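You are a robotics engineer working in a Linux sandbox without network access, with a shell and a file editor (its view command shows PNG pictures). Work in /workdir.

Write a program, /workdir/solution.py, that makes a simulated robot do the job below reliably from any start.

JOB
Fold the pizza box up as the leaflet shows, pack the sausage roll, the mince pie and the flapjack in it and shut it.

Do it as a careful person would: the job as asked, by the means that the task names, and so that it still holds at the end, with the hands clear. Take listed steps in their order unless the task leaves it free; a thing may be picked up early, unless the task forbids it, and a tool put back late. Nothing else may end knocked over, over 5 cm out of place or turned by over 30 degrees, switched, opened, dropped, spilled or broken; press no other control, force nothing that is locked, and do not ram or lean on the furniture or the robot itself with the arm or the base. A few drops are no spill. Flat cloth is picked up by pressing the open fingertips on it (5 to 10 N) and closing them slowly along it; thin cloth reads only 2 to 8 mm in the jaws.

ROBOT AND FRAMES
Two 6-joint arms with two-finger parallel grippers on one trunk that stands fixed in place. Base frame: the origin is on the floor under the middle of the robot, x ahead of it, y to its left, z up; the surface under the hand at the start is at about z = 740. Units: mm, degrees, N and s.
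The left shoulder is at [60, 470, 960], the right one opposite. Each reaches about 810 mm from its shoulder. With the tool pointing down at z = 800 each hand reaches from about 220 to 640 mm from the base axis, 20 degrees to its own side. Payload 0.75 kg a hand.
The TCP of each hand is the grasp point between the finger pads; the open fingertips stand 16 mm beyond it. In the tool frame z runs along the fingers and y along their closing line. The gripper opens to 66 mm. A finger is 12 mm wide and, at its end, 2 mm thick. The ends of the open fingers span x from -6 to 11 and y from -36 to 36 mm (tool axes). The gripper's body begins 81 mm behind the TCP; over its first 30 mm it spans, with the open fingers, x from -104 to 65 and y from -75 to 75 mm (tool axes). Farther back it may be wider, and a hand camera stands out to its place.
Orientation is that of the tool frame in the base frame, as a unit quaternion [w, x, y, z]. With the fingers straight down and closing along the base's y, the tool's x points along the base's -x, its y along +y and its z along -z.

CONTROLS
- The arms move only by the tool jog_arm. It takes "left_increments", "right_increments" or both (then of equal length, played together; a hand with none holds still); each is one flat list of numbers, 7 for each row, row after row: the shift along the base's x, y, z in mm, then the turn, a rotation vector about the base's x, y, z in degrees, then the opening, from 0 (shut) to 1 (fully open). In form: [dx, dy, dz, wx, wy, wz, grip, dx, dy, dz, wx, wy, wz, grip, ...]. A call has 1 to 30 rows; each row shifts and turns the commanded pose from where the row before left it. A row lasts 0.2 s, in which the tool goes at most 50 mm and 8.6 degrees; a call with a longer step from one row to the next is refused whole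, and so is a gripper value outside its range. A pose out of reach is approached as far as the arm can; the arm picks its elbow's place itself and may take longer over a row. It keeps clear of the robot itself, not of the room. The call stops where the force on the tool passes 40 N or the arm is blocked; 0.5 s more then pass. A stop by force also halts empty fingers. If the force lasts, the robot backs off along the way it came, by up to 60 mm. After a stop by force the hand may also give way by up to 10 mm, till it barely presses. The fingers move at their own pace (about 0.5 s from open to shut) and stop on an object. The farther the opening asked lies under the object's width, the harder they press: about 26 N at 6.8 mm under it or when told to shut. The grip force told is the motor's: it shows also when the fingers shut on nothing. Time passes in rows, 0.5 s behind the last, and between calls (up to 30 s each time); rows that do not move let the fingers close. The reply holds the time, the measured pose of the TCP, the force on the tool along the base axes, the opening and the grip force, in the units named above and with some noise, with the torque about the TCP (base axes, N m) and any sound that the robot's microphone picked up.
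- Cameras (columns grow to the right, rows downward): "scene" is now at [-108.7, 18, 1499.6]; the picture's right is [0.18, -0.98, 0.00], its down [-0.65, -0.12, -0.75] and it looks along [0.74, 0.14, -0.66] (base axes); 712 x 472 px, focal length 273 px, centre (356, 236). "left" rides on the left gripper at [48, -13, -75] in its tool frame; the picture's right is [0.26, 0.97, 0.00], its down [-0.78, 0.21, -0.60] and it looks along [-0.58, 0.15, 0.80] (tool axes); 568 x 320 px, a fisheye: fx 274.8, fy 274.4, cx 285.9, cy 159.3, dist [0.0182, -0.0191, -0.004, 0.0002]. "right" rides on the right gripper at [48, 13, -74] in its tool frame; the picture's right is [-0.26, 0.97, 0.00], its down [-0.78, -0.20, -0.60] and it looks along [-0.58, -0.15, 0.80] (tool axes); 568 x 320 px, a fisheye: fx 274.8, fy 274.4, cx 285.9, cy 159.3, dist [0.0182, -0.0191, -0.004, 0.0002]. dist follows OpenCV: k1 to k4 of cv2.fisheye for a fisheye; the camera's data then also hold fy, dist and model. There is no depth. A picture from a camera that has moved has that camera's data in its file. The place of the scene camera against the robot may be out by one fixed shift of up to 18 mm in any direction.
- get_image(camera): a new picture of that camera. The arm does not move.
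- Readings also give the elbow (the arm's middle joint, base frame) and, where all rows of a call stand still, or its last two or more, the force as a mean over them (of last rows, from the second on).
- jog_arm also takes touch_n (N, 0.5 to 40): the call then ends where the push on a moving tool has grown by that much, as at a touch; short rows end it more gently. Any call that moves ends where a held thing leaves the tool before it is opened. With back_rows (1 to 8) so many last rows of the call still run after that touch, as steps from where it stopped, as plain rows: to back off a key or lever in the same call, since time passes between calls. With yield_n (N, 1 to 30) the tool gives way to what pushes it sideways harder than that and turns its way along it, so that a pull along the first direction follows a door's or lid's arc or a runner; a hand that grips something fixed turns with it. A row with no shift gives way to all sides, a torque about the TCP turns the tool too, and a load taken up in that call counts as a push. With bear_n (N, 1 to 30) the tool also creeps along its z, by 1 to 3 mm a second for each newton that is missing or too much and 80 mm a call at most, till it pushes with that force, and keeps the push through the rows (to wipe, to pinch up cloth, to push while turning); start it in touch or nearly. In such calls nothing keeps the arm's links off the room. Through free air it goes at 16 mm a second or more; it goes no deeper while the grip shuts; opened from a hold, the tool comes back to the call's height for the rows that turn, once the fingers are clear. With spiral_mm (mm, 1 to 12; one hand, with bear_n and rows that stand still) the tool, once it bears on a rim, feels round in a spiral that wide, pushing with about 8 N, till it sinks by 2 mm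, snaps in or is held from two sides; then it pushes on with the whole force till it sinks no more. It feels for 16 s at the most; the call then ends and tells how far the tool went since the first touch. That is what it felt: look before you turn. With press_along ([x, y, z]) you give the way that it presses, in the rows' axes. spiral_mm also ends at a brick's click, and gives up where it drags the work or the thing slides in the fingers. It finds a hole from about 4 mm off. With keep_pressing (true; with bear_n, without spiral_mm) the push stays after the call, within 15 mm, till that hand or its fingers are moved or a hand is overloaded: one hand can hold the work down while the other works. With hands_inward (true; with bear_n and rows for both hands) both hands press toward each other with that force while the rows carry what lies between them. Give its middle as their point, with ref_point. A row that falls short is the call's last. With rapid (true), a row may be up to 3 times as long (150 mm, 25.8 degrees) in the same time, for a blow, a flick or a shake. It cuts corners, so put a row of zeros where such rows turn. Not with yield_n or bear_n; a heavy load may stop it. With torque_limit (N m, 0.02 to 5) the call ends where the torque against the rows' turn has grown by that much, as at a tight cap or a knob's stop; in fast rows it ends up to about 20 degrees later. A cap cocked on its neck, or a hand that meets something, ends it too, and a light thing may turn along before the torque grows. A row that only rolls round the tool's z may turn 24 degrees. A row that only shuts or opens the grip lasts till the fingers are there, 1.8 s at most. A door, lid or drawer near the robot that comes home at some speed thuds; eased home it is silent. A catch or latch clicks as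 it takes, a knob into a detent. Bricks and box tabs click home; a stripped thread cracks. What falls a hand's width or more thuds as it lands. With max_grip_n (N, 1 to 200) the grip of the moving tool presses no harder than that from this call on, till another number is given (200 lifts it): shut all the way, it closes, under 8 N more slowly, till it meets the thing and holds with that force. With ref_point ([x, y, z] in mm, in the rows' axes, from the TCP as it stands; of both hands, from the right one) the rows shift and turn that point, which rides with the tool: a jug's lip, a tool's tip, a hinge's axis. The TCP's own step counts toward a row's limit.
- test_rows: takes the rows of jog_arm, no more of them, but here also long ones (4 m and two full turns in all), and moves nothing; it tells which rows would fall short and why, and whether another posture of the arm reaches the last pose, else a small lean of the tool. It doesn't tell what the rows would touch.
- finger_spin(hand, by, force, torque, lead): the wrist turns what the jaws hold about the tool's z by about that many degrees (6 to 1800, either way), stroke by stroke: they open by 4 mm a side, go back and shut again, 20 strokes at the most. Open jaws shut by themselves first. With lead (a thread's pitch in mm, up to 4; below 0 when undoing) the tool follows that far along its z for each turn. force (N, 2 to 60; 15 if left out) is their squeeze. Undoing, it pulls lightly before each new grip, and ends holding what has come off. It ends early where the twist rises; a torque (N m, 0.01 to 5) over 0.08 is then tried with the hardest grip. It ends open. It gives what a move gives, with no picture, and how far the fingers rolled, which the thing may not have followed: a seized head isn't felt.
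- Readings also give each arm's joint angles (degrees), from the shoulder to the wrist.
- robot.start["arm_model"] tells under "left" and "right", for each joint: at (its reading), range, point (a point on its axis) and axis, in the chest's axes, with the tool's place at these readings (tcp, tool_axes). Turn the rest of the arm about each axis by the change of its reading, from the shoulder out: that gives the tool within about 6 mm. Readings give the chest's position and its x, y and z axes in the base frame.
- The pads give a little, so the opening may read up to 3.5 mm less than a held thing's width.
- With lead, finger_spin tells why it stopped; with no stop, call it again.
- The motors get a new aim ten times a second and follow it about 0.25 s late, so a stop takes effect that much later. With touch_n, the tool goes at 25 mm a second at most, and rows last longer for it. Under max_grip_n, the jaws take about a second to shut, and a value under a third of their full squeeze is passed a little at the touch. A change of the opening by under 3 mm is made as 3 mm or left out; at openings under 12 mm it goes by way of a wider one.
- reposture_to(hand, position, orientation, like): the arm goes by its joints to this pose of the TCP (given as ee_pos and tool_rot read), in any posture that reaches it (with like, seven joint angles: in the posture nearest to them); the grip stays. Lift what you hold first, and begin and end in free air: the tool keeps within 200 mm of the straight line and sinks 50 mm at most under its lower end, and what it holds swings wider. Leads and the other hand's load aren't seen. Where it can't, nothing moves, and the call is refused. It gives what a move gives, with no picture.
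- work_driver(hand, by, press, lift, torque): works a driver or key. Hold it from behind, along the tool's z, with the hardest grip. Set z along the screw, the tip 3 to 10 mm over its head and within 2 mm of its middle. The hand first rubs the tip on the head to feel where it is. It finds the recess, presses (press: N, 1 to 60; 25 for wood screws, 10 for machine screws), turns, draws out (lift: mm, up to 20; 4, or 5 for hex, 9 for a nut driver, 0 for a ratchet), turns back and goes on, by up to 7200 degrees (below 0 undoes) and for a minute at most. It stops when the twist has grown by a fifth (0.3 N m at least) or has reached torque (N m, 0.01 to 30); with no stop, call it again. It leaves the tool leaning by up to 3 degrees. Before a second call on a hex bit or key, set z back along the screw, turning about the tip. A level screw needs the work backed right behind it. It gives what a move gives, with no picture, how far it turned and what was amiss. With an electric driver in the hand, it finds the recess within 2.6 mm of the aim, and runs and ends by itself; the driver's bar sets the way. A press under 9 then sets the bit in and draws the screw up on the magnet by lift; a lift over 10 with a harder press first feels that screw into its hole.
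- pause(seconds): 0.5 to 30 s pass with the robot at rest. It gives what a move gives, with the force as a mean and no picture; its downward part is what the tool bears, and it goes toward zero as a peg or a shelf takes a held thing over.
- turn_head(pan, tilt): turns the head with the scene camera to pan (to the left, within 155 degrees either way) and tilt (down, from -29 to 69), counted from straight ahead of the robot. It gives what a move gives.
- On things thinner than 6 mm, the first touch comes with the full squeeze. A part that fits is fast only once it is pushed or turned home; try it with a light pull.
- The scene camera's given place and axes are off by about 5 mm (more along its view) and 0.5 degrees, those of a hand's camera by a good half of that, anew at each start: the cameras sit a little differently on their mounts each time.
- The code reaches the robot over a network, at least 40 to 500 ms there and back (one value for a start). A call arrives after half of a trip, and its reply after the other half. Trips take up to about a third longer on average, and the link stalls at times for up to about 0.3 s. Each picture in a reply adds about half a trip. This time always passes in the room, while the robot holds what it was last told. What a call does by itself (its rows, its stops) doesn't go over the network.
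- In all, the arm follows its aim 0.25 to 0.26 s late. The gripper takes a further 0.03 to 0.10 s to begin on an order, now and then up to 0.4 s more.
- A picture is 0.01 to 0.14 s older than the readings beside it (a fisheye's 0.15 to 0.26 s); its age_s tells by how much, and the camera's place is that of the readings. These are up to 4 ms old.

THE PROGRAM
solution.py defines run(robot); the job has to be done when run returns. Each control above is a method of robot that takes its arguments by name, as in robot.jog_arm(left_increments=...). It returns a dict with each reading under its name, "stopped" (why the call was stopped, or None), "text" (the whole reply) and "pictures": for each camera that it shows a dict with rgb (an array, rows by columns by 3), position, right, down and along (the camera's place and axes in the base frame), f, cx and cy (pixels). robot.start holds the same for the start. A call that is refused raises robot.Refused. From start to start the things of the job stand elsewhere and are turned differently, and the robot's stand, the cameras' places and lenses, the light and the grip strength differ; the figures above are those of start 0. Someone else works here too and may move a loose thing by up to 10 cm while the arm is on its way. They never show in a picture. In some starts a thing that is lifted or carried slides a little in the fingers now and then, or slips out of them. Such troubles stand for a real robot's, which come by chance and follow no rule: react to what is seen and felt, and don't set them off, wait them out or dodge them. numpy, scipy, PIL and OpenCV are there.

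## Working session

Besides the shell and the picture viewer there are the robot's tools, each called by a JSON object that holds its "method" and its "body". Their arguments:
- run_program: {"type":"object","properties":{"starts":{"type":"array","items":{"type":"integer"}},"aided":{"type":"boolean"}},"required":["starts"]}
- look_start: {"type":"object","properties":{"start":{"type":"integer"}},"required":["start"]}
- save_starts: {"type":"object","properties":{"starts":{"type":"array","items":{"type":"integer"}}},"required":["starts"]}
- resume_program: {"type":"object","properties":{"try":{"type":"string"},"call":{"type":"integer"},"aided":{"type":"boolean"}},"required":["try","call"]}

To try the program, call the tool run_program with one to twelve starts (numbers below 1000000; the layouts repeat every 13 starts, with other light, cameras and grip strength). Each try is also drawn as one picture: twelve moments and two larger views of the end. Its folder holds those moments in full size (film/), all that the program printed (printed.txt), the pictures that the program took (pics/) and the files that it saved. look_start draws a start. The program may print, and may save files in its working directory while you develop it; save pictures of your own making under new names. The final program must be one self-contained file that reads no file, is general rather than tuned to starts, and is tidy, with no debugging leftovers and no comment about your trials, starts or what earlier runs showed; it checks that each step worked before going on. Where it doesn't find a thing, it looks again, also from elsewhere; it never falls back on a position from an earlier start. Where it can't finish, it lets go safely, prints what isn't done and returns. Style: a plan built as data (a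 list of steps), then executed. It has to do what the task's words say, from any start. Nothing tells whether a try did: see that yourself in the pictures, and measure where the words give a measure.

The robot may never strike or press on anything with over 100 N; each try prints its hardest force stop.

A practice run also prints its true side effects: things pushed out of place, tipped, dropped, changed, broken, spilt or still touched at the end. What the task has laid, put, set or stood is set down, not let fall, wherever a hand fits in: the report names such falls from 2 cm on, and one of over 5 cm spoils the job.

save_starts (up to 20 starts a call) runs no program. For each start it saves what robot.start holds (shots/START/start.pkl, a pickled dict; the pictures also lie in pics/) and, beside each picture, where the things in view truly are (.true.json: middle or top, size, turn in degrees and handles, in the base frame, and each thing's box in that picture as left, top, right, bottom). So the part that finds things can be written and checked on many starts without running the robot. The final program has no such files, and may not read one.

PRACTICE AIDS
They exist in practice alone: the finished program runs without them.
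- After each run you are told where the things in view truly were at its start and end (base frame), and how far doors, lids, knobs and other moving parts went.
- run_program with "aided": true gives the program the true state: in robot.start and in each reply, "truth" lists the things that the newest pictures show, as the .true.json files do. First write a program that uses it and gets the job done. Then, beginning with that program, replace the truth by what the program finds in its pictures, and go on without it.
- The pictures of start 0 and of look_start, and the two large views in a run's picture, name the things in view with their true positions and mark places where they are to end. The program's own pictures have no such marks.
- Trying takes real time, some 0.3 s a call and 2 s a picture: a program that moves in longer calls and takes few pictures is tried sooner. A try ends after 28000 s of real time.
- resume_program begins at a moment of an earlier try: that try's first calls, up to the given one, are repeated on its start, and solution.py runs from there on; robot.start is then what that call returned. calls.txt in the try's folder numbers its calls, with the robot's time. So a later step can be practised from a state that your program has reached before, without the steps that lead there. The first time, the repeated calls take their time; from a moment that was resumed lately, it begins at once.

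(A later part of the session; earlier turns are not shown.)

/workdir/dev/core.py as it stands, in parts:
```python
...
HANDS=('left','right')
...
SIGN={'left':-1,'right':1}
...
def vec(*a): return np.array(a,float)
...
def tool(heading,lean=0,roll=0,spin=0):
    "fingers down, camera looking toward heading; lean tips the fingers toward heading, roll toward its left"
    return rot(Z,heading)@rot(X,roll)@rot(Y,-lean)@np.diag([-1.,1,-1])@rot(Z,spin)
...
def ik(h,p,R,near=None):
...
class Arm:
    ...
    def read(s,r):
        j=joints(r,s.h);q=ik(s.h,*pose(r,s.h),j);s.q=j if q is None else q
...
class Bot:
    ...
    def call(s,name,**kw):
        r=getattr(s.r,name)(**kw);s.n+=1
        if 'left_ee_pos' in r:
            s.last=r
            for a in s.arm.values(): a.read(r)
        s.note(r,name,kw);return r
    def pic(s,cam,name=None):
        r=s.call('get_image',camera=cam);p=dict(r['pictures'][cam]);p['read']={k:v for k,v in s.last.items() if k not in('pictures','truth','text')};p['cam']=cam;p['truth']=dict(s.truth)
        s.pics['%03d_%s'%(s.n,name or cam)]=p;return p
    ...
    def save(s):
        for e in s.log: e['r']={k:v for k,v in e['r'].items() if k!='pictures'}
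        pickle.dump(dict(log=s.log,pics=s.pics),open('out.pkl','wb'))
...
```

```bash
cd /workdir; python3 - <<'E'
from PIL import Image
import numpy as np
ims=[np.array(Image.open(f'shots/{i}/pics/000_scene.png').convert('RGB'))[90:370,130:560] for i in range(13)]
ims+=[ims[0]*0]*3
m=np.vstack([np.hstack(ims[i:i+4]) for i in range(0,16,4)])
Image.fromarray(m).save('pics/m.png');print(m.shape)
E
```

```text
(1120, 1720, 3)
```

View /workdir/pics/m.png

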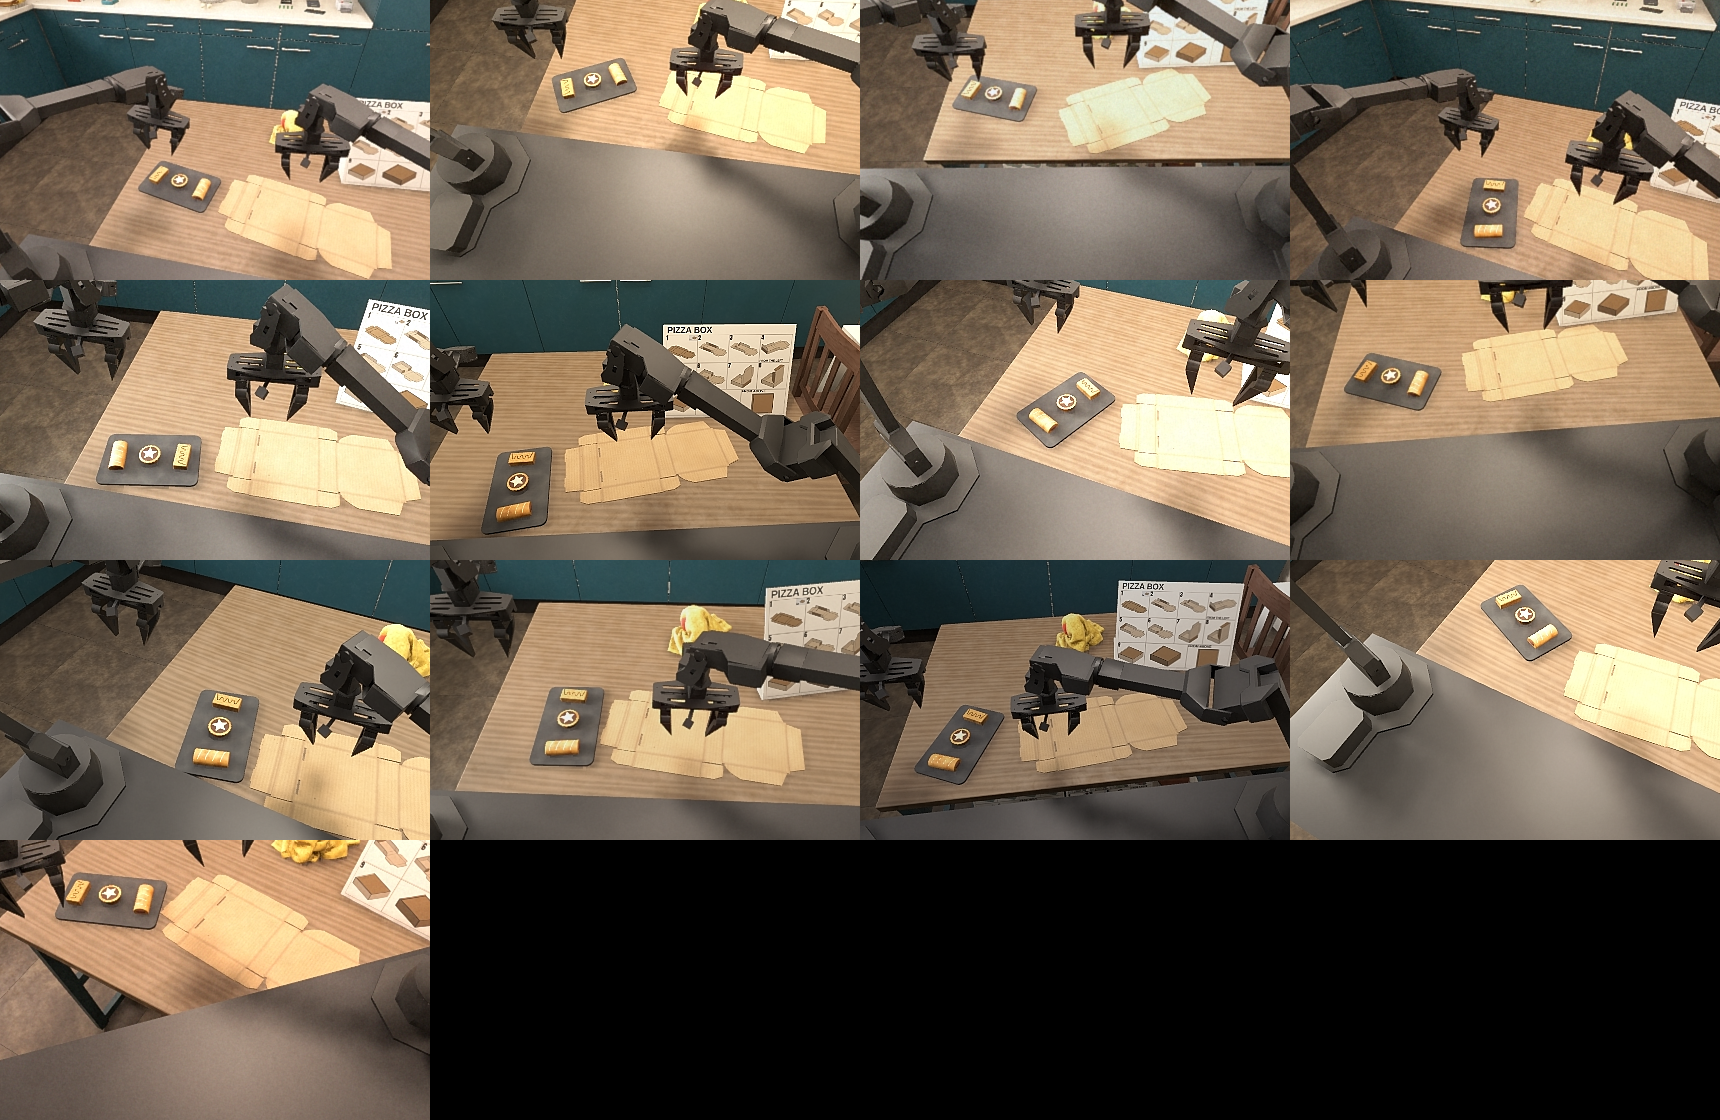

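```bash
cd /workdir; timeout 500 python3 dev/cal1.py; grep -h -o '"foot_top_z": \[[0-9., ]*\]' shots/*/pics/000_scene.true.json | sort | uniq -c | sort -rn | head -5; cat shots/4/pics/000_left.json; echo; cat shots/5/pics/000_left.json;echo; cat shots/5/pics/000_scene.json
```

```text
left off rms px [0.95 2.38 0.77 1.33 1.   1.21 1.48 1.56 1.46]
    [ 0.48  1.51 -1.66 -3.48  1.89  1.58] [-6.06  0.3  -2.9  -0.22  0.75  0.01] [ 0. -0. -0.  0. -0. -0.] [-0.  0. -0. -0.  0. -0.]
left sag rms px [1.   2.48 0.89 1.01 0.7  1.09 1.56 1.29 1.33]
    [ 0.52  2.27 -2.21 -3.56  2.24  1.65] [-5.32  0.07 -3.49 -0.26  0.55  0.01] [-0.   -0.06  0.04  0.93 -0.65  0.  ] [-0.  0. -0. -0. -0. -0.]
      e [ 0.01 -0.34  0.77  0.07 -0.52  0.37] dTCP [-1.24  1.14 -0.51] 0.16 [ 1. -1.  1. -1. -1. -1.]
      e [ 0.38  0.19  0.99  0.36 -1.41  0.2 ] dTCP [-2.23 -4.14 -6.89] 0.22 [-1. -1. -1. -1.  1. -1.]
      e [-0.09 -0.16  0.21 -0.15 -0.32 -0.66] dTCP [1.31 0.36 0.18] 0.17 [ 1.  1. -1. -1.  1.  1.]
      e [-0.07 -0.25  0.23 -0.06 -0.05 -0.18] dTCP [0.41 0.93 1.15] 0.15 [-1. -1.  1.  1. -1.  1.]
      e [-0.02 -0.18  0.11  0.27 -0.12 -0.4 ] dTCP [-0.6  -0.43  0.91] 0.18 [ 1.  1. -1. -1.  1.  1.]
      e [-0.12 -0.34  0.54 -0.19 -0.55 -0.65] dTCP [1.02 1.36 0.04] 0.22 [-1. -1.  1.  1.  1.  1.]
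      e [-0.35 -0.61  1.3   0.07 -0.82 -0.02] dTCP [ 1.48  3.61 -1.33] 0.2 [ 1.  1. -1. -1. -1. -1.]
      e [ 0.23  0.08  0.24  0.14 -0.42  0.32] dTCP [-1.56 -1.95 -1.83] 0.19 [-1. -1.  1. -1. -1. -1.]
      e [-0.16  0.56  0.01  0.05 -0.73 -0.1 ] dTCP [ 2.05 -0.85 -3.3 ] 0.16 [ 1. -1.  1.  1. -1. -1.]
left sag+bl rms px [0.47 1.04 0.47 1.02 0.68 0.32 0.99 0.74 0.84]
    [ 0.81  1.94 -0.39 -3.83  1.47  1.9 ] [-4.86  1.41 -1.17 -0.53  0.4  -0.01] [-0.   -0.09 -0.22  0.02 -0.64  0.  ] [-0.16 -0.09 -0.24 -0.39 -0.24 -0.18]
right off rms px [4.14 4.58 4.54 2.35 2.19 1.27 1.6  1.65 2.61 2.48 4.1 ]
    [-2.02  1.74 -0.57  2.63  2.19 -0.75] [ -0.17   0.68 -15.12  -0.25  -0.    -0.11] [-0. -0.  0.  0.  0.  0.] [-0. -0.  0. -0. -0. -0.]
right sag rms px [2.67 3.49 4.29 2.31 2.06 1.08 1.78 1.38 1.42 1.19 3.68]
    [-2.41  0.71 -3.71  2.76  1.   -1.22] [-2.5   2.3  -6.98  0.27  0.41 -0.14] [-0.   -0.11  1.62  0.61  1.09  0.  ] [-0. -0. -0. -0.  0. -0.]
      e [ 0.2  -0.35 -0.14  0.47  0.59 -0.23] dTCP [-1.5  1.9  2.7] 0.2 [0. 0. 0. 0. 0. 0.]
      e [ 2.72 -0.51  1.3  -2.52 -2.55  4.6 ] dTCP [-2.64  6.99 -4.09] 0.62 [-1. -1.  1.  1. -1. -1.]
      e [-0.77 -0.4   0.85  0.33 -0.54  0.8 ] dTCP [ 2.21 -5.08 -0.75] 0.28 [ 1.  1. -1. -1.  1. -1.]
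      e [ 0.85  0.83 -1.41 -0.53  1.05  0.63] dTCP [-0.36  6.01  0.3 ] 0.3 [-1. -1.  1.  1. -1.  1.]
      e [ 0.82  0.07 -0.54 -0.7   0.33  0.24] dTCP [-1.72  2.94  1.25] 0.22 [-1. -1.  1.  1.  1.  1.]
      e [ 0.25 -0.11  0.15  0.07 -0.33  0.23] dTCP [-1.33  2.    0.16] 0.19 [ 1.  1. -1. -1. -1. -1.]
      e [ 0.33 -0.18  0.08  0.2  -0.19 -0.44] dTCP [-2.45  2.86  1.28] 0.15 [ 1.  1. -1. -1. -1.  1.]
      e [ 0.31  0.39 -0.56  0.03 -0.08  0.94] dTCP [-0.3   3.63 -0.67] 0.23 [-1. -1.  1.  1. -1. -1.]
      e [ 0.06  0.7  -0.46  0.16 -0.08 -0.05] dTCP [ 1.58  1.77 -2.  ] 0.19 [-1. -1.  1. -1.  1.  1.]
      e [-0.74 -0.    0.33  0.46 -0.6  -0.74] dTCP [ 1.42 -2.28 -1.61] 0.22 [ 1. -1.  1. -1. -1.  1.]
      e [-0.13 -1.08  1.43 -0.47 -0.31 -0.4 ] dTCP [-1.51 -5.97  1.87] 0.19 [ 1.  1. -1.  1. -1.  1.]
right sag+bl rms px [2.16 2.45 2.68 1.29 1.4  2.98 1.72 1.12 1.36 1.28 1.74]
    [-2.05  1.07 -3.31  2.59  0.01 -0.97] [-2.65  0.18 -8.94 -0.07  0.56 -0.06] [-0.   -0.2   1.74  0.86  1.34 -0.  ] [-0.39 -0.34 -0.48 -0.24  0.1  -0.41]
     26 "foot_top_z": [748.0, 770.0]
     13 "foot_top_z": [748.0, 767.0]
     13 "foot_top_z": [740.0, 743.0]
     12 "foot_top_z": [740.0, 748.0]
{"position": [256.7, 320.0, 1142.3], "right": [-0.2558, 0.9666, 0.0103], "down": [0.783, 0.201, 0.5886], "along": [0.567, 0.1587, -0.8083], "f": 274.8, "cx": 285.9, "cy": 159.3, "fy": 274.4, "dist": [0.0182, -0.0191, -0.004, 0.0002], "model": "fisheye", "age_s": 0.223}
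{"position": [292.2, 348.2, 1090.7], "right": [-0.257, 0.9664, 0.0062], "down": [0.7821, 0.2041, 0.5889], "along": [0.5677, 0.1561, -0.8082], "f": 274.8, "cx": 285.9, "cy": 159.3, "fy": 274.4, "dist": [0.0182, -0.0191, -0.004, 0.0002], "model": "fisheye", "age_s": 0.153}
{"position": [-112.6, -3.9, 1490.6], "right": [-0.0402, -0.9992, 0.0], "down": [-0.7293, 0.0293, -0.6836], "along": [0.683, -0.0275, -0.7299], "f": 302.0, "cx": 356.0, "cy": 236.0, "age_s": 0.074}
```

```bash
cd /workdir; cat dev/core.py - > solution.py <<'E'
VIEWS={'right':[((330,-120,940),tool(0,10)),((300,-260,870),tool(30,15)),((330,-230,850),tool(90,15)),((470,-230,860),tool(90,25,15)),((380,-330,870),tool(0,10,30)),((320,-60,850),tool(0,0)),((400,-130,840),tool(90,5,-15)),((400,-300,940),tool(60,30))],
 'left':[((330,80,940),tool(0,10)),((300,150,870),tool(-30,15)),((330,150,860),tool(-90,25)),((450,150,860),tool(-90,30,-10)),((360,130,870),tool(0,10,-25)),((340,30,850),tool(0,10)),((380,60,840),tool(-80,40)),((350,220,940),tool(-60,30))]}
def goto(b,h,tip,R):
    q=Rot.from_matrix(R).as_quat();b.call('reposture_to',hand=h,position=[float(x) for x in vec(*tip)-16*R[:,2]],orientation=[float(x) for x in (q[3],*q[:3])])
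def exp(b):
    park=lambda h:goto(b,h,(250,-440*SIGN[h],950),tool(0,0))
    for h in HANDS: park(h)
    b.call('turn_head',pan=3,tilt=55);b.call('pause',seconds=.5);b.pic('scene')
    for h in HANDS:
        for i,v in enumerate(VIEWS[h]+VIEWS[h][-2::-1]):
            goto(b,h,*v)
            if i in(5,9): b.call('jog_arm',**{h+'_increments':[0,0,0,0,0,0,0 if i==5 else 1]*3})
            b.call('pause',seconds=.6);b.pic(h)
        park(h)
    b.pic('scene')
E
python3 - <<'E'
exec(open('/workdir/solution.py').read())
for h in HANDS:
    for tip,R in VIEWS[h]+[((250,-440*SIGN[h],950),tool(0,0))]: print(h,ik(h,vec(*tip)-16*R[:,2],R))
E
```

```text
left [59.2 20.7 82.3 -9.  72.1 61.6]
left [ 56.7   8.3 116.2  -9.9  42.5  33.3]
left [ 40.3  11.6 116.8  30.8  39.  -71.8]
left [ 26.7  31.5  86.4  35.9  61.4 -78.1]
left [ 43.6  12.1 114.3  21.   30.4  29.8]
left [61.1 35.4 75.6 -9.7 64.5 65. ]
left [ 42.7  25.  107.2  60.1  26.7 -87.5]
left [ 33.6  -8.  125.5  21.6  37.2 -40.8]
left [  9.  -29.4 135.8   0.   73.6   9. ]
right [56.4 14.3 91.8 -8.9 68.5 59.3]
right [ 43.5  -5.8 134.1  -5.7  37.2  17.7]
right [ 34.3   7.1 122.7  18.2  43.1 -68.3]
right [ 17.9  33.1  82.6  29.8  72.8 -79.9]
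right [  6.8   1.1 131.9  45.2  41.3 -23.8]
right [57.6 32.  81.   0.  67.  57.6]
right [ 48.5  24.   98.7 -11.2  44.  -35. ]
right [ 15.   -5.7 123.   30.2  44.7 -63.4]
right [  9.  -29.4 135.8   0.   73.6   9. ]
```

{"method": "run_program", "body": {"starts": [0,1,2,3,4,5,6,7,8,9,10,11], "aided": true}}

```text
start 0: the program ran to its end; ended at 142 s after 102 calls; force stops 0; side effects: none; picture: runs/056_start0/film.png
truly, at the start (base frame, mm): pizza box middle [434.0, -53.0, 742.0], turned 168.0 degrees; sausage roll middle [470.0, 212.0, 759.0], turned -8.0 degrees; pizza box inside top [434.0, -55.0, 743.0], turned 168.0 degrees; mince pie middle [487.0, 295.0, 759.0], turned -12.0 degrees; flapjack middle [505.0, 378.0, 757.0], turned -17.0 degrees; slate board middle [487.0, 295.0, 744.0], turned -12.0 degrees; pizza box right side middle [332.0, -31.0, 742.0], turned to -0.0 degrees (shut 90.0, open 0.0); pizza box right back ear middle [310.0, -137.0, 742.0], turned to -0.0 degrees (shut 90.0, open 0.0); pizza box back wall middle [411.0, -160.0, 742.0], turned to -0.0 degrees (shut 90.0, open 0.0); pizza box right front ear middle [356.0, 78.0, 742.0], turned to -0.0 degrees (shut 90.0, open 0.0); pizza box right lid wing middle [296.0, -244.0, 741.0], turned to 0.0 degrees (shut 90.0, open 0.0); pizza box front wall middle [458.0, 54.0, 742.0], turned to -0.0 degrees (shut 90.0, open 0.0); pizza box inner wall middle [469.0, 104.0, 742.0], turned to 0.0 degrees (shut 90.0, open 0.0); pizza box lid middle [389.0, -261.0, 741.0], turned to 0.0 degrees (shut 90.0, open 0.0); pizza box left side middle [536.0, -75.0, 742.0], turned to -0.0 degrees (shut 90.0, open 0.0); pizza box left back ear middle [513.0, -181.0, 742.0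], turned to -0.0 degrees (shut 90.0, open 0.0)
truly, at the end (base frame, mm): pizza box middle [434.0, -53.0, 742.0], turned 168.0 degrees; sausage roll middle [470.0, 212.0, 759.0], turned -8.0 degrees; pizza box inside top [434.0, -55.0, 743.0], turned 168.0 degrees; mince pie middle [487.0, 295.0, 759.0], turned -12.0 degrees; flapjack middle [505.0, 378.0, 757.0], turned -17.0 degrees; pizza box lid flap middle [368.0, -359.0, 741.0], turned to -0.0 degrees (shut 90.0, open 0.0); pizza box right lid wing middle [296.0, -244.0, 741.0], turned to 0.0 degrees (shut 90.0, open 0.0); pizza box lid middle [389.0, -261.0, 741.0], turned to 0.0 degrees (shut 90.0, open 0.0); pizza box left lid wing middle [480.0, -284.0, 741.0], turned to 0.0 degrees (shut 90.0, open 0.0); slate board middle [487.0, 295.0, 744.0], turned -12.0 degrees; pizza box right back ear middle [310.0, -137.0, 742.0], turned to -0.0 degrees (shut 90.0, open 0.0); pizza box back wall middle [411.0, -160.0, 742.0], turned to -0.0 degrees (shut 90.0, open 0.0); pizza box left back ear middle [513.0, -181.0, 742.0], turned to -0.0 degrees (shut 90.0, open 0.0); pizza box right front ear middle [356.0, 78.0, 742.0], turned to -0.0 degrees (shut 90.0, open 0.0)
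truly, parts that move: pizza box right side turns from 90 (shut) to 0 (open) degrees: -0 at the start, -0 to -0 on the way, -0 at the end; pizza box right back ear turns from 90 (shut) to 0 (open) degrees: -0 at the start, -0 to -0 on the way, -0 at the end; pizza box back wall turns from 90 (shut) to 0 (open) degrees: -0 at the start, -0 to -0 on the way, -0 at the end; pizza box right front ear turns from 90 (shut) to 0 (open) degrees: -0 at the start, -0 to -0 on the way, -0 at the end; pizza box right lid wing turns from 90 (shut) to 0 (open) degrees: 0 at the start, 0 to 0 on the way, 0 at the end; pizza box front wall turns from 90 (shut) to 0 (open) degrees: -0 at the start, -0 to -0 on the way, -0 at the end; pizza box inner wall turns from 90 (shut) to 0 (open) degrees: 0 at the start, 0 to 0 on the way, 0 at the end; pizza box lid turns from 90 (shut) to 0 (open) degrees: 0 at the start, 0 to 0 on the way, 0 at the end

start 1: the program ran to its end; ended at 134 s after 102 calls; force stops 0; side effects: none; picture: runs/056_start1/film.png
truly, at the start (base frame, mm): pizza box middle [425.0, -111.0, 742.0], turned 171.0 degrees; sausage roll middle [477.0, 234.0, 759.0], turned 33.0 degrees; pizza box inside top [425.0, -113.0, 743.0], turned 171.0 degrees; mince pie middle [436.0, 308.0, 759.0], turned 29.0 degrees; flapjack middle [395.0, 383.0, 757.0], turned 24.0 degrees; pizza box right side middle [322.0, -95.0, 742.0], turned to -0.0 degrees (shut 90.0, open 0.0); pizza box right front ear middle [340.0, 16.0, 742.0], turned to 0.0 degrees (shut 90.0, open 0.0); pizza box front wall middle [443.0, -3.0, 742.0], turned to -0.0 degrees (shut 90.0, open 0.0); pizza box wall top middle [447.0, 22.0, 742.0], turned to 0.0 degrees (shut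 90.0, open 0.0); slate board middle [436.0, 308.0, 744.0], turned 29.0 degrees; pizza box right back ear middle [305.0, -202.0, 742.0], turned to -0.0 degrees (shut 90.0, open 0.0); pizza box inner wall middle [451.0, 47.0, 742.0], turned to 0.0 degrees (shut 90.0, open 0.0); pizza box back wall middle [408.0, -219.0, 742.0], turned to -0.0 degrees (shut 90.0, open 0.0); pizza box left side middle [528.0, -128.0, 742.0], turned to -0.0 degrees (shut 90.0, open 0.0); pizza box left front ear middle [546.0, -18.0, 742.0], turned to 0.0 degrees (shut 90.0, open 0.0); pizza box right lid wing middle [297.0, -310.0, 741.0], turned to 0.0 degrees (shut 90.0, open 0.0)
truly, at the end (base frame, mm): pizza box middle [425.0, -111.0, 742.0], turned 171.0 degrees; sausage roll middle [477.0, 234.0, 759.0], turned 33.0 degrees; pizza box inside top [425.0, -113.0, 743.0], turned 171.0 degrees; mince pie middle [436.0, 308.0, 759.0], turned 29.0 degrees; flapjack middle [395.0, 383.0, 757.0], turned 24.0 degrees; pizza box lid flap middle [375.0, -420.0, 741.0], turned to -0.0 degrees (shut 90.0, open 0.0); pizza box right lid wing middle [297.0, -310.0, 741.0], turned to 0.0 degrees (shut 90.0, open 0.0); pizza box lid middle [391.0, -322.0, 741.0], turned to 0.0 degrees (shut 90.0, open 0.0); slate board middle [436.0, 308.0, 744.0], turned 29.0 degrees; pizza box right back ear middle [305.0, -202.0, 742.0], turned to -0.0 degrees (shut 90.0, open 0.0); pizza box left lid wing middle [484.0, -340.0, 741.0], turned to 0.0 degrees (shut 90.0, open 0.0); pizza box back wall middle [408.0, -219.0, 742.0], turned to -0.0 degrees (shut 90.0, open 0.0); pizza box left back ear middle [510.0, -235.0, 742.0], turned to -0.0 degrees (shut 90.0, open 0.0); pizza box right side middle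 [322.0, -95.0, 742.0], turned to -0.0 degrees (shut 90.0, open 0.0)
truly, parts that move: pizza box right side turns from 90 (shut) to 0 (open) degrees: -0 at the start, -0 to -0 on the way, -0 at the end; pizza box right front ear turns from 90 (shut) to 0 (open) degrees: 0 at the start, 0 to 0 on the way, 0 at the end; pizza box front wall turns from 90 (shut) to 0 (open) degrees: -0 at the start, -0 to -0 on the way, -0 at the end; pizza box wall top turns from 90 (shut) to 0 (open) degrees: 0 at the start, 0 to 0 on the way, 0 at the end; pizza box right back ear turns from 90 (shut) to 0 (open) degrees: -0 at the start, -0 to -0 on the way, -0 at the end; pizza box inner wall turns from 90 (shut) to 0 (open) degrees: 0 at the start, 0 to 0 on the way, 0 at the end; pizza box back wall turns from 90 (shut) to 0 (open) degrees: -0 at the start, -0 to -0 on the way, -0 at the end; pizza box left side turns from 90 (shut) to 0 (open) degrees: -0 at the start, -0 to -0 on the way, -0 at the end

start 2: the program ran to its end; ended at 115 s after 102 calls; force stops 0; side effects: none; picture: runs/056_start2/film.png
truly, at the start (base frame, mm): pizza box middle [429.0, -110.0, 742.0], turned -159.0 degrees; sausage roll middle [474.0, 226.0, 759.0], turned -10.0 degrees; pizza box inside top [430.0, -112.0, 743.0], turned -159.0 degrees; mince pie middle [495.0, 308.0, 759.0], turned -14.0 degrees; flapjack middle [516.0, 391.0, 757.0], turned -19.0 degrees; slate board middle [495.0, 308.0, 744.0], turned -14.0 degrees; pizza box right front ear middle [292.0, -42.0, 742.0], turned to 0.0 degrees (shut 90.0, open 0.0); pizza box front wall middle [391.0, -8.0, 742.0], turned to -0.0 degrees (shut 90.0, open 0.0); pizza box wall top middle [381.0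, 16.0, 742.0], turned to 0.0 degrees (shut 90.0, open 0.0); pizza box right side middle [331.0, -147.0, 742.0], turned to -0.0 degrees (shut 90.0, open 0.0); pizza box inner wall middle [373.0, 40.0, 742.0], turned to 0.0 degrees (shut 90.0, open 0.0); pizza box left front ear middle [487.0, 31.0, 742.0], turned to 0.0 degrees (shut 90.0, open 0.0); pizza box left side middle [526.0, -74.0, 742.0], turned to -0.0 degrees (shut 90.0, open 0.0); pizza box right back ear middle [370.0, -248.0, 742.0], turned to -0.0 degrees (shut 90.0, open 0.0); pizza box back wall middle [467.0, -212.0, 742.0], turned to -0.0 degrees (shut 90.0, open 0.0); pizza box left back ear middle [564.0, -175.0, 742.0], turned to -0.0 degrees (shut 90.0, open 0.0)
truly, at the end (base frame, mm): pizza box middle [429.0, -110.0, 742.0], turned -159.0 degrees; sausage roll middle [474.0, 226.0, 759.0], turned -10.0 degrees; pizza box inside top [430.0, -112.0, 743.0], turned -159.0 degrees; mince pie middle [495.0, 308.0, 759.0], turned -14.0 degrees; flapjack middle [516.0, 391.0, 757.0], turned -19.0 degrees; pizza box right lid wing middle [417.0, -346.0, 741.0], turned to 0.0 degrees (shut 90.0, open 0.0); pizza box right back ear middle [370.0, -248.0, 742.0], turned to -0.0 degrees (shut 90.0, open 0.0); slate board middle [495.0, 308.0, 744.0], turned -14.0 degrees; pizza box lid middle [504.0, -310.0, 741.0], turned to 0.0 degrees (shut 90.0, open 0.0); pizza box lid flap middle [539.0, -403.0, 741.0], turned to -0.0 degrees (shut 90.0, open 0.0); pizza box right side middle [331.0, -147.0, 742.0], turned to -0.0 degrees (shut 90.0, open 0.0); pizza box back wall middle [467.0, -212.0, 742.0], turned to -0.0 degrees (shut 90.0, open 0.0); pizza box left lid wing middle [593.0, -279.0, 741.0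], turned to 0.0 degrees (shut 90.0, open 0.0)
truly, parts that move: pizza box right front ear turns from 90 (shut) to 0 (open) degrees: 0 at the start, 0 to 0 on the way, 0 at the end; pizza box front wall turns from 90 (shut) to 0 (open) degrees: -0 at the start, -0 to -0 on the way, -0 at the end; pizza box wall top turns from 90 (shut) to 0 (open) degrees: 0 at the start, 0 to 0 on the way, 0 at the end; pizza box right side turns from 90 (shut) to 0 (open) degrees: -0 at the start, -0 to -0 on the way, -0 at the end; pizza box inner wall turns from 90 (shut) to 0 (open) degrees: 0 at the start, 0 to 0 on the way, 0 at the end; pizza box left front ear turns from 90 (shut) to 0 (open) degrees: 0 at the start, 0 to 0 on the way, 0 at the end; pizza box left side turns from 90 (shut) to 0 (open) degrees: -0 at the start, -0 to -0 on the way, -0 at the end; pizza box right back ear turns from 90 (shut) to 0 (open) degrees: -0 at the start, -0 to -0 on the way, -0 at the end

start 3: the program ran to its end; ended at 135 s after 102 calls; force stops 0; side effects: none; picture: runs/056_start3/film.png
truly, at the start (base frame, mm): pizza box middle [439.0, -10.0, 742.0], turned 174.0 degrees; sausage roll middle [294.0, 258.0, 759.0], turned -70.0 degrees; pizza box inside top [439.0, -12.0, 743.0], turned 174.0 degrees; mince pie middle [376.0, 281.0, 759.0], turned -74.0 degrees; flapjack middle [457.0, 305.0, 757.0], turned -79.0 degrees; slate board middle [376.0, 281.0, 744.0], turned -74.0 degrees; pizza box right side middle [335.0, 0.0, 742.0], turned to -0.0 degrees (shut 90.0, open 0.0); pizza box inner wall middle [456.0, 149.0, 742.0], turned to 0.0 degrees (shut 90.0, open 0.0); pizza box right back ear middle [324.0, -108.0, 742.0], turned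 to -0.0 degrees (shut 90.0, open 0.0); pizza box wall top middle [453.0, 124.0, 742.0], turned to 0.0 degrees (shut 90.0, open 0.0); pizza box right front ear middle [347.0, 111.0, 742.0], turned to 0.0 degrees (shut 90.0, open 0.0); pizza box front wall middle [450.0, 98.0, 742.0], turned to -0.0 degrees (shut 90.0, open 0.0); pizza box back wall middle [428.0, -119.0, 742.0], turned to -0.0 degrees (shut 90.0, open 0.0); pizza box right lid wing middle [323.0, -216.0, 741.0], turned to 0.0 degrees (shut 90.0, open 0.0); pizza box left front ear middle [554.0, 90.0, 742.0], turned to 0.0 degrees (shut 90.0, open 0.0); pizza box lid middle [417.0, -223.0, 741.0], turned to 0.0 degrees (shut 90.0, open 0.0)
truly, at the end (base frame, mm): pizza box middle [439.0, -10.0, 742.0], turned 174.0 degrees; sausage roll middle [294.0, 258.0, 759.0], turned -70.0 degrees; pizza box inside top [439.0, -12.0, 743.0], turned 174.0 degrees; mince pie middle [376.0, 281.0, 759.0], turned -74.0 degrees; flapjack middle [457.0, 305.0, 757.0], turned -79.0 degrees; pizza box lid flap middle [407.0, -322.0, 741.0], turned to -0.0 degrees (shut 90.0, open 0.0); slate board middle [376.0, 281.0, 744.0], turned -74.0 degrees; pizza box right lid wing middle [323.0, -216.0, 741.0], turned to 0.0 degrees (shut 90.0, open 0.0); pizza box lid middle [417.0, -223.0, 741.0], turned to 0.0 degrees (shut 90.0, open 0.0); pizza box left lid wing middle [510.0, -235.0, 741.0], turned to 0.0 degrees (shut 90.0, open 0.0); pizza box right back ear middle [324.0, -108.0, 742.0], turned to -0.0 degrees (shut 90.0, open 0.0); pizza box right front ear middle [347.0, 111.0, 742.0], turned to 0.0 degrees (shut 90.0, open 0.0); pizza box inner wall middle [456.0, 149.0, 742.0], turned to 0.0 degrees (shut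 90.0, open 0.0); pizza box back wall middle [428.0, -119.0, 742.0], turned to -0.0 degrees (shut 90.0, open 0.0); pizza box wall top middle [453.0, 124.0, 742.0], turned to 0.0 degrees (shut 90.0, open 0.0)
truly, parts that move: pizza box right side turns from 90 (shut) to 0 (open) degrees: -0 at the start, -0 to -0 on the way, -0 at the end; pizza box inner wall turns from 90 (shut) to 0 (open) degrees: 0 at the start, 0 to 0 on the way, 0 at the end; pizza box right back ear turns from 90 (shut) to 0 (open) degrees: -0 at the start, -0 to -0 on the way, -0 at the end; pizza box wall top turns from 90 (shut) to 0 (open) degrees: 0 at the start, 0 to 0 on the way, 0 at the end; pizza box right front ear turns from 90 (shut) to 0 (open) degrees: 0 at the start, 0 to 0 on the way, 0 at the end; pizza box front wall turns from 90 (shut) to 0 (open) degrees: -0 at the start, -0 to -0 on the way, -0 at the end; pizza box back wall turns from 90 (shut) to 0 (open) degrees: -0 at the start, -0 to -0 on the way, -0 at the end; pizza box right lid wing turns from 90 (shut) to 0 (open) degrees: 0 at the start, 0 to 0 on the way, 0 at the end

start 4: the program ran to its end; ended at 112 s after 102 calls; force stops 0; side effects: none; picture: runs/056_start4/film.png
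truly, at the start (base frame, mm): pizza box middle [397.0, -62.0, 742.0], turned 180.0 degrees; sausage roll middle [317.0, 378.0, 759.0], turned -167.0 degrees; pizza box inside top [397.0, -63.0, 743.0], turned 180.0 degrees; mince pie middle [330.0, 294.0, 759.0], turned -171.0 degrees; flapjack middle [343.0, 210.0, 757.0], turned -176.0 degrees; pizza box right front ear middle [294.0, 51.0, 742.0], turned to 0.0 degrees (shut 90.0, open 0.0); pizza box right side middle [293.0, -61.0, 742.0], turned to -0.0 degrees (shut 90.0, open 0.0); pizza box front wall middle [398.0, 48.0, 742.0], turned to -0.0 degrees (shut 90.0, open 0.0); pizza box wall top middle [398.0, 74.0, 742.0], turned to 0.0 degrees (shut 90.0, open 0.0); pizza box inner wall middle [398.0, 99.0, 742.0], turned to 0.0 degrees (shut 90.0, open 0.0); slate board middle [330.0, 294.0, 744.0], turned -171.0 degrees; pizza box right back ear middle [293.0, -170.0, 742.0], turned to -0.0 degrees (shut 90.0, open 0.0); pizza box back wall middle [397.0, -171.0, 742.0], turned to -0.0 degrees (shut 90.0, open 0.0); pizza box left front ear middle [502.0, 49.0, 742.0], turned to 0.0 degrees (shut 90.0, open 0.0); pizza box left side middle [501.0, -62.0, 742.0], turned to -0.0 degrees (shut 90.0, open 0.0); pizza box left back ear middle [501.0, -171.0, 742.0], turned to -0.0 degrees (shut 90.0, open 0.0)
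truly, at the end (base frame, mm): pizza box middle [397.0, -62.0, 742.0], turned 180.0 degrees; sausage roll middle [317.0, 378.0, 759.0], turned -167.0 degrees; pizza box inside top [397.0, -63.0, 743.0], turned 180.0 degrees; mince pie middle [330.0, 294.0, 759.0], turned -171.0 degrees; flapjack middle [343.0, 210.0, 757.0], turned -176.0 degrees; pizza box lid flap middle [395.0, -374.0, 741.0], turned to -0.0 degrees (shut 90.0, open 0.0); pizza box right lid wing middle [302.0, -277.0, 741.0], turned to 0.0 degrees (shut 90.0, open 0.0); slate board middle [330.0, 294.0, 744.0], turned -171.0 degrees; pizza box lid middle [396.0, -275.0, 741.0], turned to 0.0 degrees (shut 90.0, open 0.0); pizza box right back ear middle [293.0, -170.0, 742.0], turned to -0.0 degrees (shut 90.0, open 0.0); pizza box left lid wing middle [490.0, -279.0, 741.0], turned to 0.0 degrees (shut 90.0, open 0.0); pizza box back wall middle [397.0, -171.0, 742.0], turned to -0.0 degrees (shut 90.0, open 0.0); pizza box left back ear middle [501.0, -171.0, 742.0], turned to -0.0 degrees (shut 90.0, open 0.0); pizza box inner wall middle [398.0, 99.0, 742.0], turned to 0.0 degrees (shut 90.0, open 0.0); pizza box right side middle [293.0, -61.0, 742.0], turned to -0.0 degrees (shut 90.0, open 0.0); pizza box leaflet middle [684.0, -422.0, 873.0], turned -101.0 degrees
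truly, parts that move: pizza box right front ear turns from 90 (shut) to 0 (open) degrees: 0 at the start, 0 to 0 on the way, 0 at the end; pizza box right side turns from 90 (shut) to 0 (open) degrees: -0 at the start, -0 to -0 on the way, -0 at the end; pizza box front wall turns from 90 (shut) to 0 (open) degrees: -0 at the start, -0 to -0 on the way, -0 at the end; pizza box wall top turns from 90 (shut) to 0 (open) degrees: 0 at the start, 0 to 0 on the way, 0 at the end; pizza box inner wall turns from 90 (shut) to 0 (open) degrees: 0 at the start, 0 to 0 on the way, 0 at the end; pizza box right back ear turns from 90 (shut) to 0 (open) degrees: -0 at the start, -0 to -0 on the way, -0 at the end; pizza box back wall turns from 90 (shut) to 0 (open) degrees: -0 at the start, -0 to -0 on the way, -0 at the end; pizza box left front ear turns from 90 (shut) to 0 (open) degrees: 0 at the start, 0 to 0 on the way, 0 at the end

start 5: the program ran to its end; ended at 116 s after 102 calls; force stops 0; side effects: none; picture: runs/056_start5/film.png
truly, at the start (base frame, mm): pizza box middle [440.0, 51.0, 742.0], turned -172.0 degrees; sausage roll middle [279.0, 337.0, 759.0], turned -79.0 degrees; pizza box inside top [441.0, 49.0, 743.0], turned -172.0 degrees; mince pie middle [364.0, 348.0, 759.0], turned -83.0 degrees; flapjack middle [448.0, 358.0, 757.0], turned -88.0 degrees; slate board middle [364.0, 348.0, 744.0], turned -83.0 degrees; pizza box right side middle [337.0, 35.0, 742.0], turned to -0.0 degrees (shut 90.0, open 0.0); pizza box right back ear middle [353.0, -72.0, 742.0], turned to -0.0 degrees (shut 90.0, open 0.0); pizza box inner wall middle [417.0, 210.0, 742.0], turned to 0.0 degrees (shut 90.0, open 0.0); pizza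 box right front ear middle [321.0, 146.0, 742.0], turned to -0.0 degrees (shut 90.0, open 0.0); pizza box wall top middle [421.0, 184.0, 742.0], turned to 0.0 degrees (shut 90.0, open 0.0); pizza box front wall middle [424.0, 159.0, 742.0], turned to -0.0 degrees (shut 90.0, open 0.0); pizza box back wall middle [456.0, -57.0, 742.0], turned to -0.0 degrees (shut 90.0, open 0.0); pizza box right lid wing middle [379.0, -177.0, 741.0], turned to 0.0 degrees (shut 90.0, open 0.0); pizza box left front ear middle [527.0, 176.0, 742.0], turned to -0.0 degrees (shut 90.0, open 0.0); pizza box lid middle [472.0, -160.0, 741.0], turned to 0.0 degrees (shut 90.0, open 0.0)
truly, at the end (base frame, mm): pizza box middle [440.0, 51.0, 742.0], turned -172.0 degrees; sausage roll middle [279.0, 337.0, 759.0], turned -79.0 degrees; pizza box inside top [441.0, 49.0, 743.0], turned -172.0 degrees; mince pie middle [364.0, 348.0, 759.0], turned -83.0 degrees; flapjack middle [448.0, 358.0, 757.0], turned -88.0 degrees; slate board middle [364.0, 348.0, 744.0], turned -83.0 degrees; pizza box inner wall middle [417.0, 210.0, 742.0], turned to 0.0 degrees (shut 90.0, open 0.0); pizza box right lid wing middle [379.0, -177.0, 741.0], turned to 0.0 degrees (shut 90.0, open 0.0); pizza box lid flap middle [486.0, -259.0, 741.0], turned to -0.0 degrees (shut 90.0, open 0.0); pizza box right front ear middle [321.0, 146.0, 742.0], turned to -0.0 degrees (shut 90.0, open 0.0); pizza box wall top middle [421.0, 184.0, 742.0], turned to 0.0 degrees (shut 90.0, open 0.0); pizza box front wall middle [424.0, 159.0, 742.0], turned to -0.0 degrees (shut 90.0, open 0.0); pizza box lid middle [472.0, -160.0, 741.0], turned to 0.0 degrees (shut 90.0, open 0.0); pizza box left front ear middle [527.0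, 176.0, 742.0], turned to -0.0 degrees (shut 90.0, open 0.0); pizza box right back ear middle [353.0, -72.0, 742.0], turned to -0.0 degrees (shut 90.0, open 0.0)
truly, parts that move: pizza box right side turns from 90 (shut) to 0 (open) degrees: -0 at the start, -0 to -0 on the way, -0 at the end; pizza box right back ear turns from 90 (shut) to 0 (open) degrees: -0 at the start, -0 to -0 on the way, -0 at the end; pizza box inner wall turns from 90 (shut) to 0 (open) degrees: 0 at the start, 0 to 0 on the way, 0 at the end; pizza box right front ear turns from 90 (shut) to 0 (open) degrees: -0 at the start, -0 to -0 on the way, -0 at the end; pizza box wall top turns from 90 (shut) to 0 (open) degrees: 0 at the start, 0 to 0 on the way, 0 at the end; pizza box front wall turns from 90 (shut) to 0 (open) degrees: -0 at the start, -0 to -0 on the way, -0 at the end; pizza box back wall turns from 90 (shut) to 0 (open) degrees: -0 at the start, -0 to -0 on the way, -0 at the end; pizza box right lid wing turns from 90 (shut) to 0 (open) degrees: 0 at the start, 0 to 0 on the way, 0 at the end

start 6: the program ran to its end; ended at 112 s after 102 calls; force stops 0; side effects: none; picture: runs/056_start6/film.png
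truly, at the start (base frame, mm): pizza box middle [453.0, -45.0, 742.0], turned -166.0 degrees; sausage roll middle [341.0, 336.0, 759.0], turned -112.0 degrees; pizza box inside top [453.0, -47.0, 743.0], turned -166.0 degrees; mince pie middle [417.0, 298.0, 759.0], turned -116.0 degrees; flapjack middle [493.0, 260.0, 757.0], turned -121.0 degrees; slate board middle [417.0, 298.0, 744.0], turned -116.0 degrees; pizza box right side middle [352.0, -70.0, 742.0], turned to -0.0 degrees (shut 90.0, open 0.0); pizza box right front ear middle [326.0, 39.0, 742.0], turned to 0.0 degrees (shut 90.0, open 0.0); pizza box inner wall middle [415.0, 111.0, 742.0], turned to 0.0 degrees (shut 90.0, open 0.0); pizza box right back ear middle [377.0, -175.0, 742.0], turned to -0.0 degrees (shut 90.0, open 0.0); pizza box wall top middle [421.0, 86.0, 742.0], turned to 0.0 degrees (shut 90.0, open 0.0); pizza box front wall middle [427.0, 61.0, 742.0], turned to -0.0 degrees (shut 90.0, open 0.0); pizza box left front ear middle [528.0, 88.0, 742.0], turned to 0.0 degrees (shut 90.0, open 0.0); pizza box back wall middle [479.0, -151.0, 742.0], turned to -0.0 degrees (shut 90.0, open 0.0); pizza box left side middle [554.0, -21.0, 742.0], turned to -0.0 degrees (shut 90.0, open 0.0); pizza box right lid wing middle [412.0, -278.0, 741.0], turned to 0.0 degrees (shut 90.0, open 0.0)
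truly, at the end (base frame, mm): pizza box middle [453.0, -45.0, 742.0], turned -166.0 degrees; sausage roll middle [341.0, 336.0, 759.0], turned -112.0 degrees; pizza box inside top [453.0, -47.0, 743.0], turned -166.0 degrees; mince pie middle [417.0, 298.0, 759.0], turned -116.0 degrees; flapjack middle [493.0, 260.0, 757.0], turned -121.0 degrees; slate board middle [417.0, 298.0, 744.0], turned -116.0 degrees; pizza box right lid wing middle [412.0, -278.0, 741.0], turned to 0.0 degrees (shut 90.0, open 0.0); pizza box lid flap middle [526.0, -349.0, 741.0], turned to -0.0 degrees (shut 90.0, open 0.0); pizza box right back ear middle [377.0, -175.0, 742.0], turned to -0.0 degrees (shut 90.0, open 0.0); pizza box lid middle [503.0, -253.0, 741.0], turned to 0.0 degrees (shut 90.0, open 0.0); pizza box back wall middle [479.0, -151.0, 742.0], turned to -0.0 degrees (shut 90.0, open 0.0); pizza box inner wall middle [415.0, 111.0, 742.0], turned to 0.0 degrees (shut 90.0, open 0.0); pizza box right side middle [352.0, -70.0, 742.0], turned to -0.0 degrees (shut 90.0, open 0.0)
truly, parts that move: pizza box right side turns from 90 (shut) to 0 (open) degrees: -0 at the start, -0 to -0 on the way, -0 at the end; pizza box right front ear turns from 90 (shut) to 0 (open) degrees: 0 at the start, 0 to 0 on the way, 0 at the end; pizza box inner wall turns from 90 (shut) to 0 (open) degrees: 0 at the start, 0 to 0 on the way, 0 at the end; pizza box right back ear turns from 90 (shut) to 0 (open) degrees: -0 at the start, -0 to -0 on the way, -0 at the end; pizza box wall top turns from 90 (shut) to 0 (open) degrees: 0 at the start, 0 to 0 on the way, 0 at the end; pizza box front wall turns from 90 (shut) to 0 (open) degrees: -0 at the start, -0 to -0 on the way, -0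 at the end; pizza box left front ear turns from 90 (shut) to 0 (open) degrees: 0 at the start, 0 to 0 on the way, 0 at the end; pizza box back wall turns from 90 (shut) to 0 (open) degrees: -0 at the start, -0 to -0 on the way, -0 at the end

start 7: the program ran to its end; ended at 135 s after 102 calls; force stops 0; side effects: none; picture: runs/056_start7/film.png
truly, at the start (base frame, mm): pizza box middle [468.0, -74.0, 742.0], turned -173.0 degrees; sausage roll middle [401.0, 244.0, 759.0], turned -16.0 degrees; pizza box inside top [468.0, -76.0, 743.0], turned -173.0 degrees; mince pie middle [431.0, 324.0, 759.0], turned -20.0 degrees; flapjack middle [460.0, 404.0, 757.0], turned -25.0 degrees; slate board middle [431.0, 324.0, 744.0], turned -20.0 degrees; pizza box right side middle [365.0, -87.0, 742.0], turned to -0.0 degrees (shut 90.0, open 0.0); pizza box right front ear middle [351.0, 24.0, 742.0], turned to -0.0 degrees (shut 90.0, open 0.0); pizza box inner wall middle [448.0, 86.0, 742.0], turned to 0.0 degrees (shut 90.0, open 0.0); pizza box right back ear middle [378.0, -195.0, 742.0], turned to -0.0 degrees (shut 90.0, open 0.0); pizza box wall top middle [451.0, 60.0, 742.0], turned to 0.0 degrees (shut 90.0, open 0.0); pizza box front wall middle [454.0, 35.0, 742.0], turned to -0.0 degrees (shut 90.0, open 0.0); pizza box back wall middle [482.0, -182.0, 742.0], turned to -0.0 degrees (shut 90.0, open 0.0); pizza box left front ear middle [557.0, 50.0, 742.0], turned to -0.0 degrees (shut 90.0, open 0.0); pizza box right lid wing middle [401.0, -300.0, 741.0], turned to 0.0 degrees (shut 90.0, open 0.0); pizza box left side middle [571.0, -61.0, 742.0], turned to -0.0 degrees (shut 90.0, open 0.0)
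truly, at the end (base frame, mm): pizza box middle [468.0, -74.0, 742.0], turned -173.0 degrees; sausage roll middle [401.0, 244.0, 759.0], turned -16.0 degrees; pizza box inside top [468.0, -76.0, 743.0], turned -173.0 degrees; mince pie middle [431.0, 324.0, 759.0], turned -20.0 degrees; flapjack middle [460.0, 404.0, 757.0], turned -25.0 degrees; pizza box right lid wing middle [401.0, -300.0, 741.0], turned to 0.0 degrees (shut 90.0, open 0.0); slate board middle [431.0, 324.0, 744.0], turned -20.0 degrees; pizza box lid flap middle [507.0, -384.0, 741.0], turned to -0.0 degrees (shut 90.0, open 0.0); pizza box right back ear middle [378.0, -195.0, 742.0], turned to -0.0 degrees (shut 90.0, open 0.0); pizza box lid middle [494.0, -285.0, 741.0], turned to 0.0 degrees (shut 90.0, open 0.0); pizza box back wall middle [482.0, -182.0, 742.0], turned to -0.0 degrees (shut 90.0, open 0.0); pizza box right side middle [365.0, -87.0, 742.0], turned to -0.0 degrees (shut 90.0, open 0.0); pizza box left lid wing middle [588.0, -277.0, 741.0], turned to 0.0 degrees (shut 90.0, open 0.0)
truly, parts that move: pizza box right side turns from 90 (shut) to 0 (open) degrees: -0 at the start, -0 to -0 on the way, -0 at the end; pizza box right front ear turns from 90 (shut) to 0 (open) degrees: -0 at the start, -0 to -0 on the way, -0 at the end; pizza box inner wall turns from 90 (shut) to 0 (open) degrees: 0 at the start, 0 to 0 on the way, 0 at the end; pizza box right back ear turns from 90 (shut) to 0 (open) degrees: -0 at the start, -0 to -0 on the way, -0 at the end; pizza box wall top turns from 90 (shut) to 0 (open) degrees: 0 at the start, 0 to 0 on the way, 0 at the end; pizza box front wall turns from 90 (shut) to 0 (open) degrees: -0 at the start, -0 to -0 on the way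, -0 at the end; pizza box back wall turns from 90 (shut) to 0 (open) degrees: -0 at the start, -0 to -0 on the way, -0 at the end; pizza box left front ear turns from 90 (shut) to 0 (open) degrees: -0 at the start, -0 to -0 on the way, -0 at the end

start 8: the program ran to its end; ended at 110 s after 102 calls; force stops 0; side effects: none; picture: runs/056_start8/film.png
truly, at the start (base frame, mm): pizza box middle [351.0, 0.0, 742.0], turned -171.0 degrees; sausage roll middle [274.0, 274.0, 759.0], turned -73.0 degrees; pizza box inside top [351.0, -1.0, 743.0], turned -171.0 degrees; mince pie middle [357.0, 294.0, 759.0], turned -77.0 degrees; flapjack middle [440.0, 313.0, 757.0], turned -82.0 degrees; pizza box right side middle [248.0, -15.0, 742.0], turned to -0.0 degrees (shut 90.0, open 0.0); pizza box right front ear middle [231.0, 95.0, 742.0], turned to 0.0 degrees (shut 90.0, open 0.0); pizza box front wall middle [335.0, 108.0, 742.0], turned to -0.0 degrees (shut 90.0, open 0.0); pizza box wall top middle [331.0, 134.0, 742.0], turned to 0.0 degrees (shut 90.0, open 0.0); pizza box inner wall middle [327.0, 159.0, 742.0], turned to 0.0 degrees (shut 90.0, open 0.0); pizza box right back ear middle [264.0, -123.0, 742.0], turned to -0.0 degrees (shut 90.0, open 0.0); pizza box back wall middle [367.0, -108.0, 742.0], turned to -0.0 degrees (shut 90.0, open 0.0); pizza box left side middle [454.0, 16.0, 742.0], turned to -0.0 degrees (shut 90.0, open 0.0); pizza box left front ear middle [437.0, 126.0, 742.0], turned to 0.0 degrees (shut 90.0, open 0.0); pizza box left back ear middle [470.0, -92.0, 742.0], turned to -0.0 degrees (shut 90.0, open 0.0); slate board middle [357.0, 294.0, 744.0], turned -77.0 degrees
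truly, at the end (base frame, mm): pizza box middle [351.0, 0.0, 742.0], turned -171.0 degrees; sausage roll middle [274.0, 274.0, 759.0], turned -73.0 degrees; pizza box inside top [351.0, -1.0, 743.0], turned -171.0 degrees; mince pie middle [357.0, 294.0, 759.0], turned -77.0 degrees; flapjack middle [440.0, 313.0, 757.0], turned -82.0 degrees; slate board middle [357.0, 294.0, 744.0], turned -77.0 degrees; pizza box lid flap middle [397.0, -309.0, 741.0], turned to -0.0 degrees (shut 90.0, open 0.0); pizza box right lid wing middle [289.0, -228.0, 741.0], turned to 0.0 degrees (shut 90.0, open 0.0); pizza box lid middle [382.0, -211.0, 741.0], turned to 0.0 degrees (shut 90.0, open 0.0); pizza box inner wall middle [327.0, 159.0, 742.0], turned to 0.0 degrees (shut 90.0, open 0.0); pizza box wall top middle [331.0, 134.0, 742.0], turned to 0.0 degrees (shut 90.0, open 0.0); pizza box right back ear middle [264.0, -123.0, 742.0], turned to -0.0 degrees (shut 90.0, open 0.0); pizza box left lid wing middle [476.0, -200.0, 741.0], turned to 0.0 degrees (shut 90.0, open 0.0); pizza box front wall middle [335.0, 108.0, 742.0], turned to -0.0 degrees (shut 90.0, open 0.0); pizza box right front ear middle [231.0, 95.0, 742.0], turned to 0.0 degrees (shut 90.0, open 0.0); pizza box back wall middle [367.0, -108.0, 742.0], turned to -0.0 degrees (shut 90.0, open 0.0)
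truly, parts that move: pizza box right side turns from 90 (shut) to 0 (open) degrees: -0 at the start, -0 to -0 on the way, -0 at the end; pizza box right front ear turns from 90 (shut) to 0 (open) degrees: 0 at the start, 0 to 0 on the way, 0 at the end; pizza box front wall turns from 90 (shut) to 0 (open) degrees: -0 at the start, -0 to -0 on the way, -0 at the end; pizza box wall top turns from 90 (shut) to 0 (open) degrees: 0 at the start, 0 to 0 on the way, 0 at the end; pizza box inner wall turns from 90 (shut) to 0 (open) degrees: 0 at the start, 0 to 0 on the way, 0 at the end; pizza box right back ear turns from 90 (shut) to 0 (open) degrees: -0 at the start, -0 to -0 on the way, -0 at the end; pizza box back wall turns from 90 (shut) to 0 (open) degrees: -0 at the start, -0 to -0 on the way, -0 at the end; pizza box left side turns from 90 (shut) to 0 (open) degrees: -0 at the start, -0 to -0 on the way, -0 at the end

start 9: the program ran to its end; ended at 113 s after 102 calls; force stops 0; side effects: none; picture: runs/056_start9/film.png
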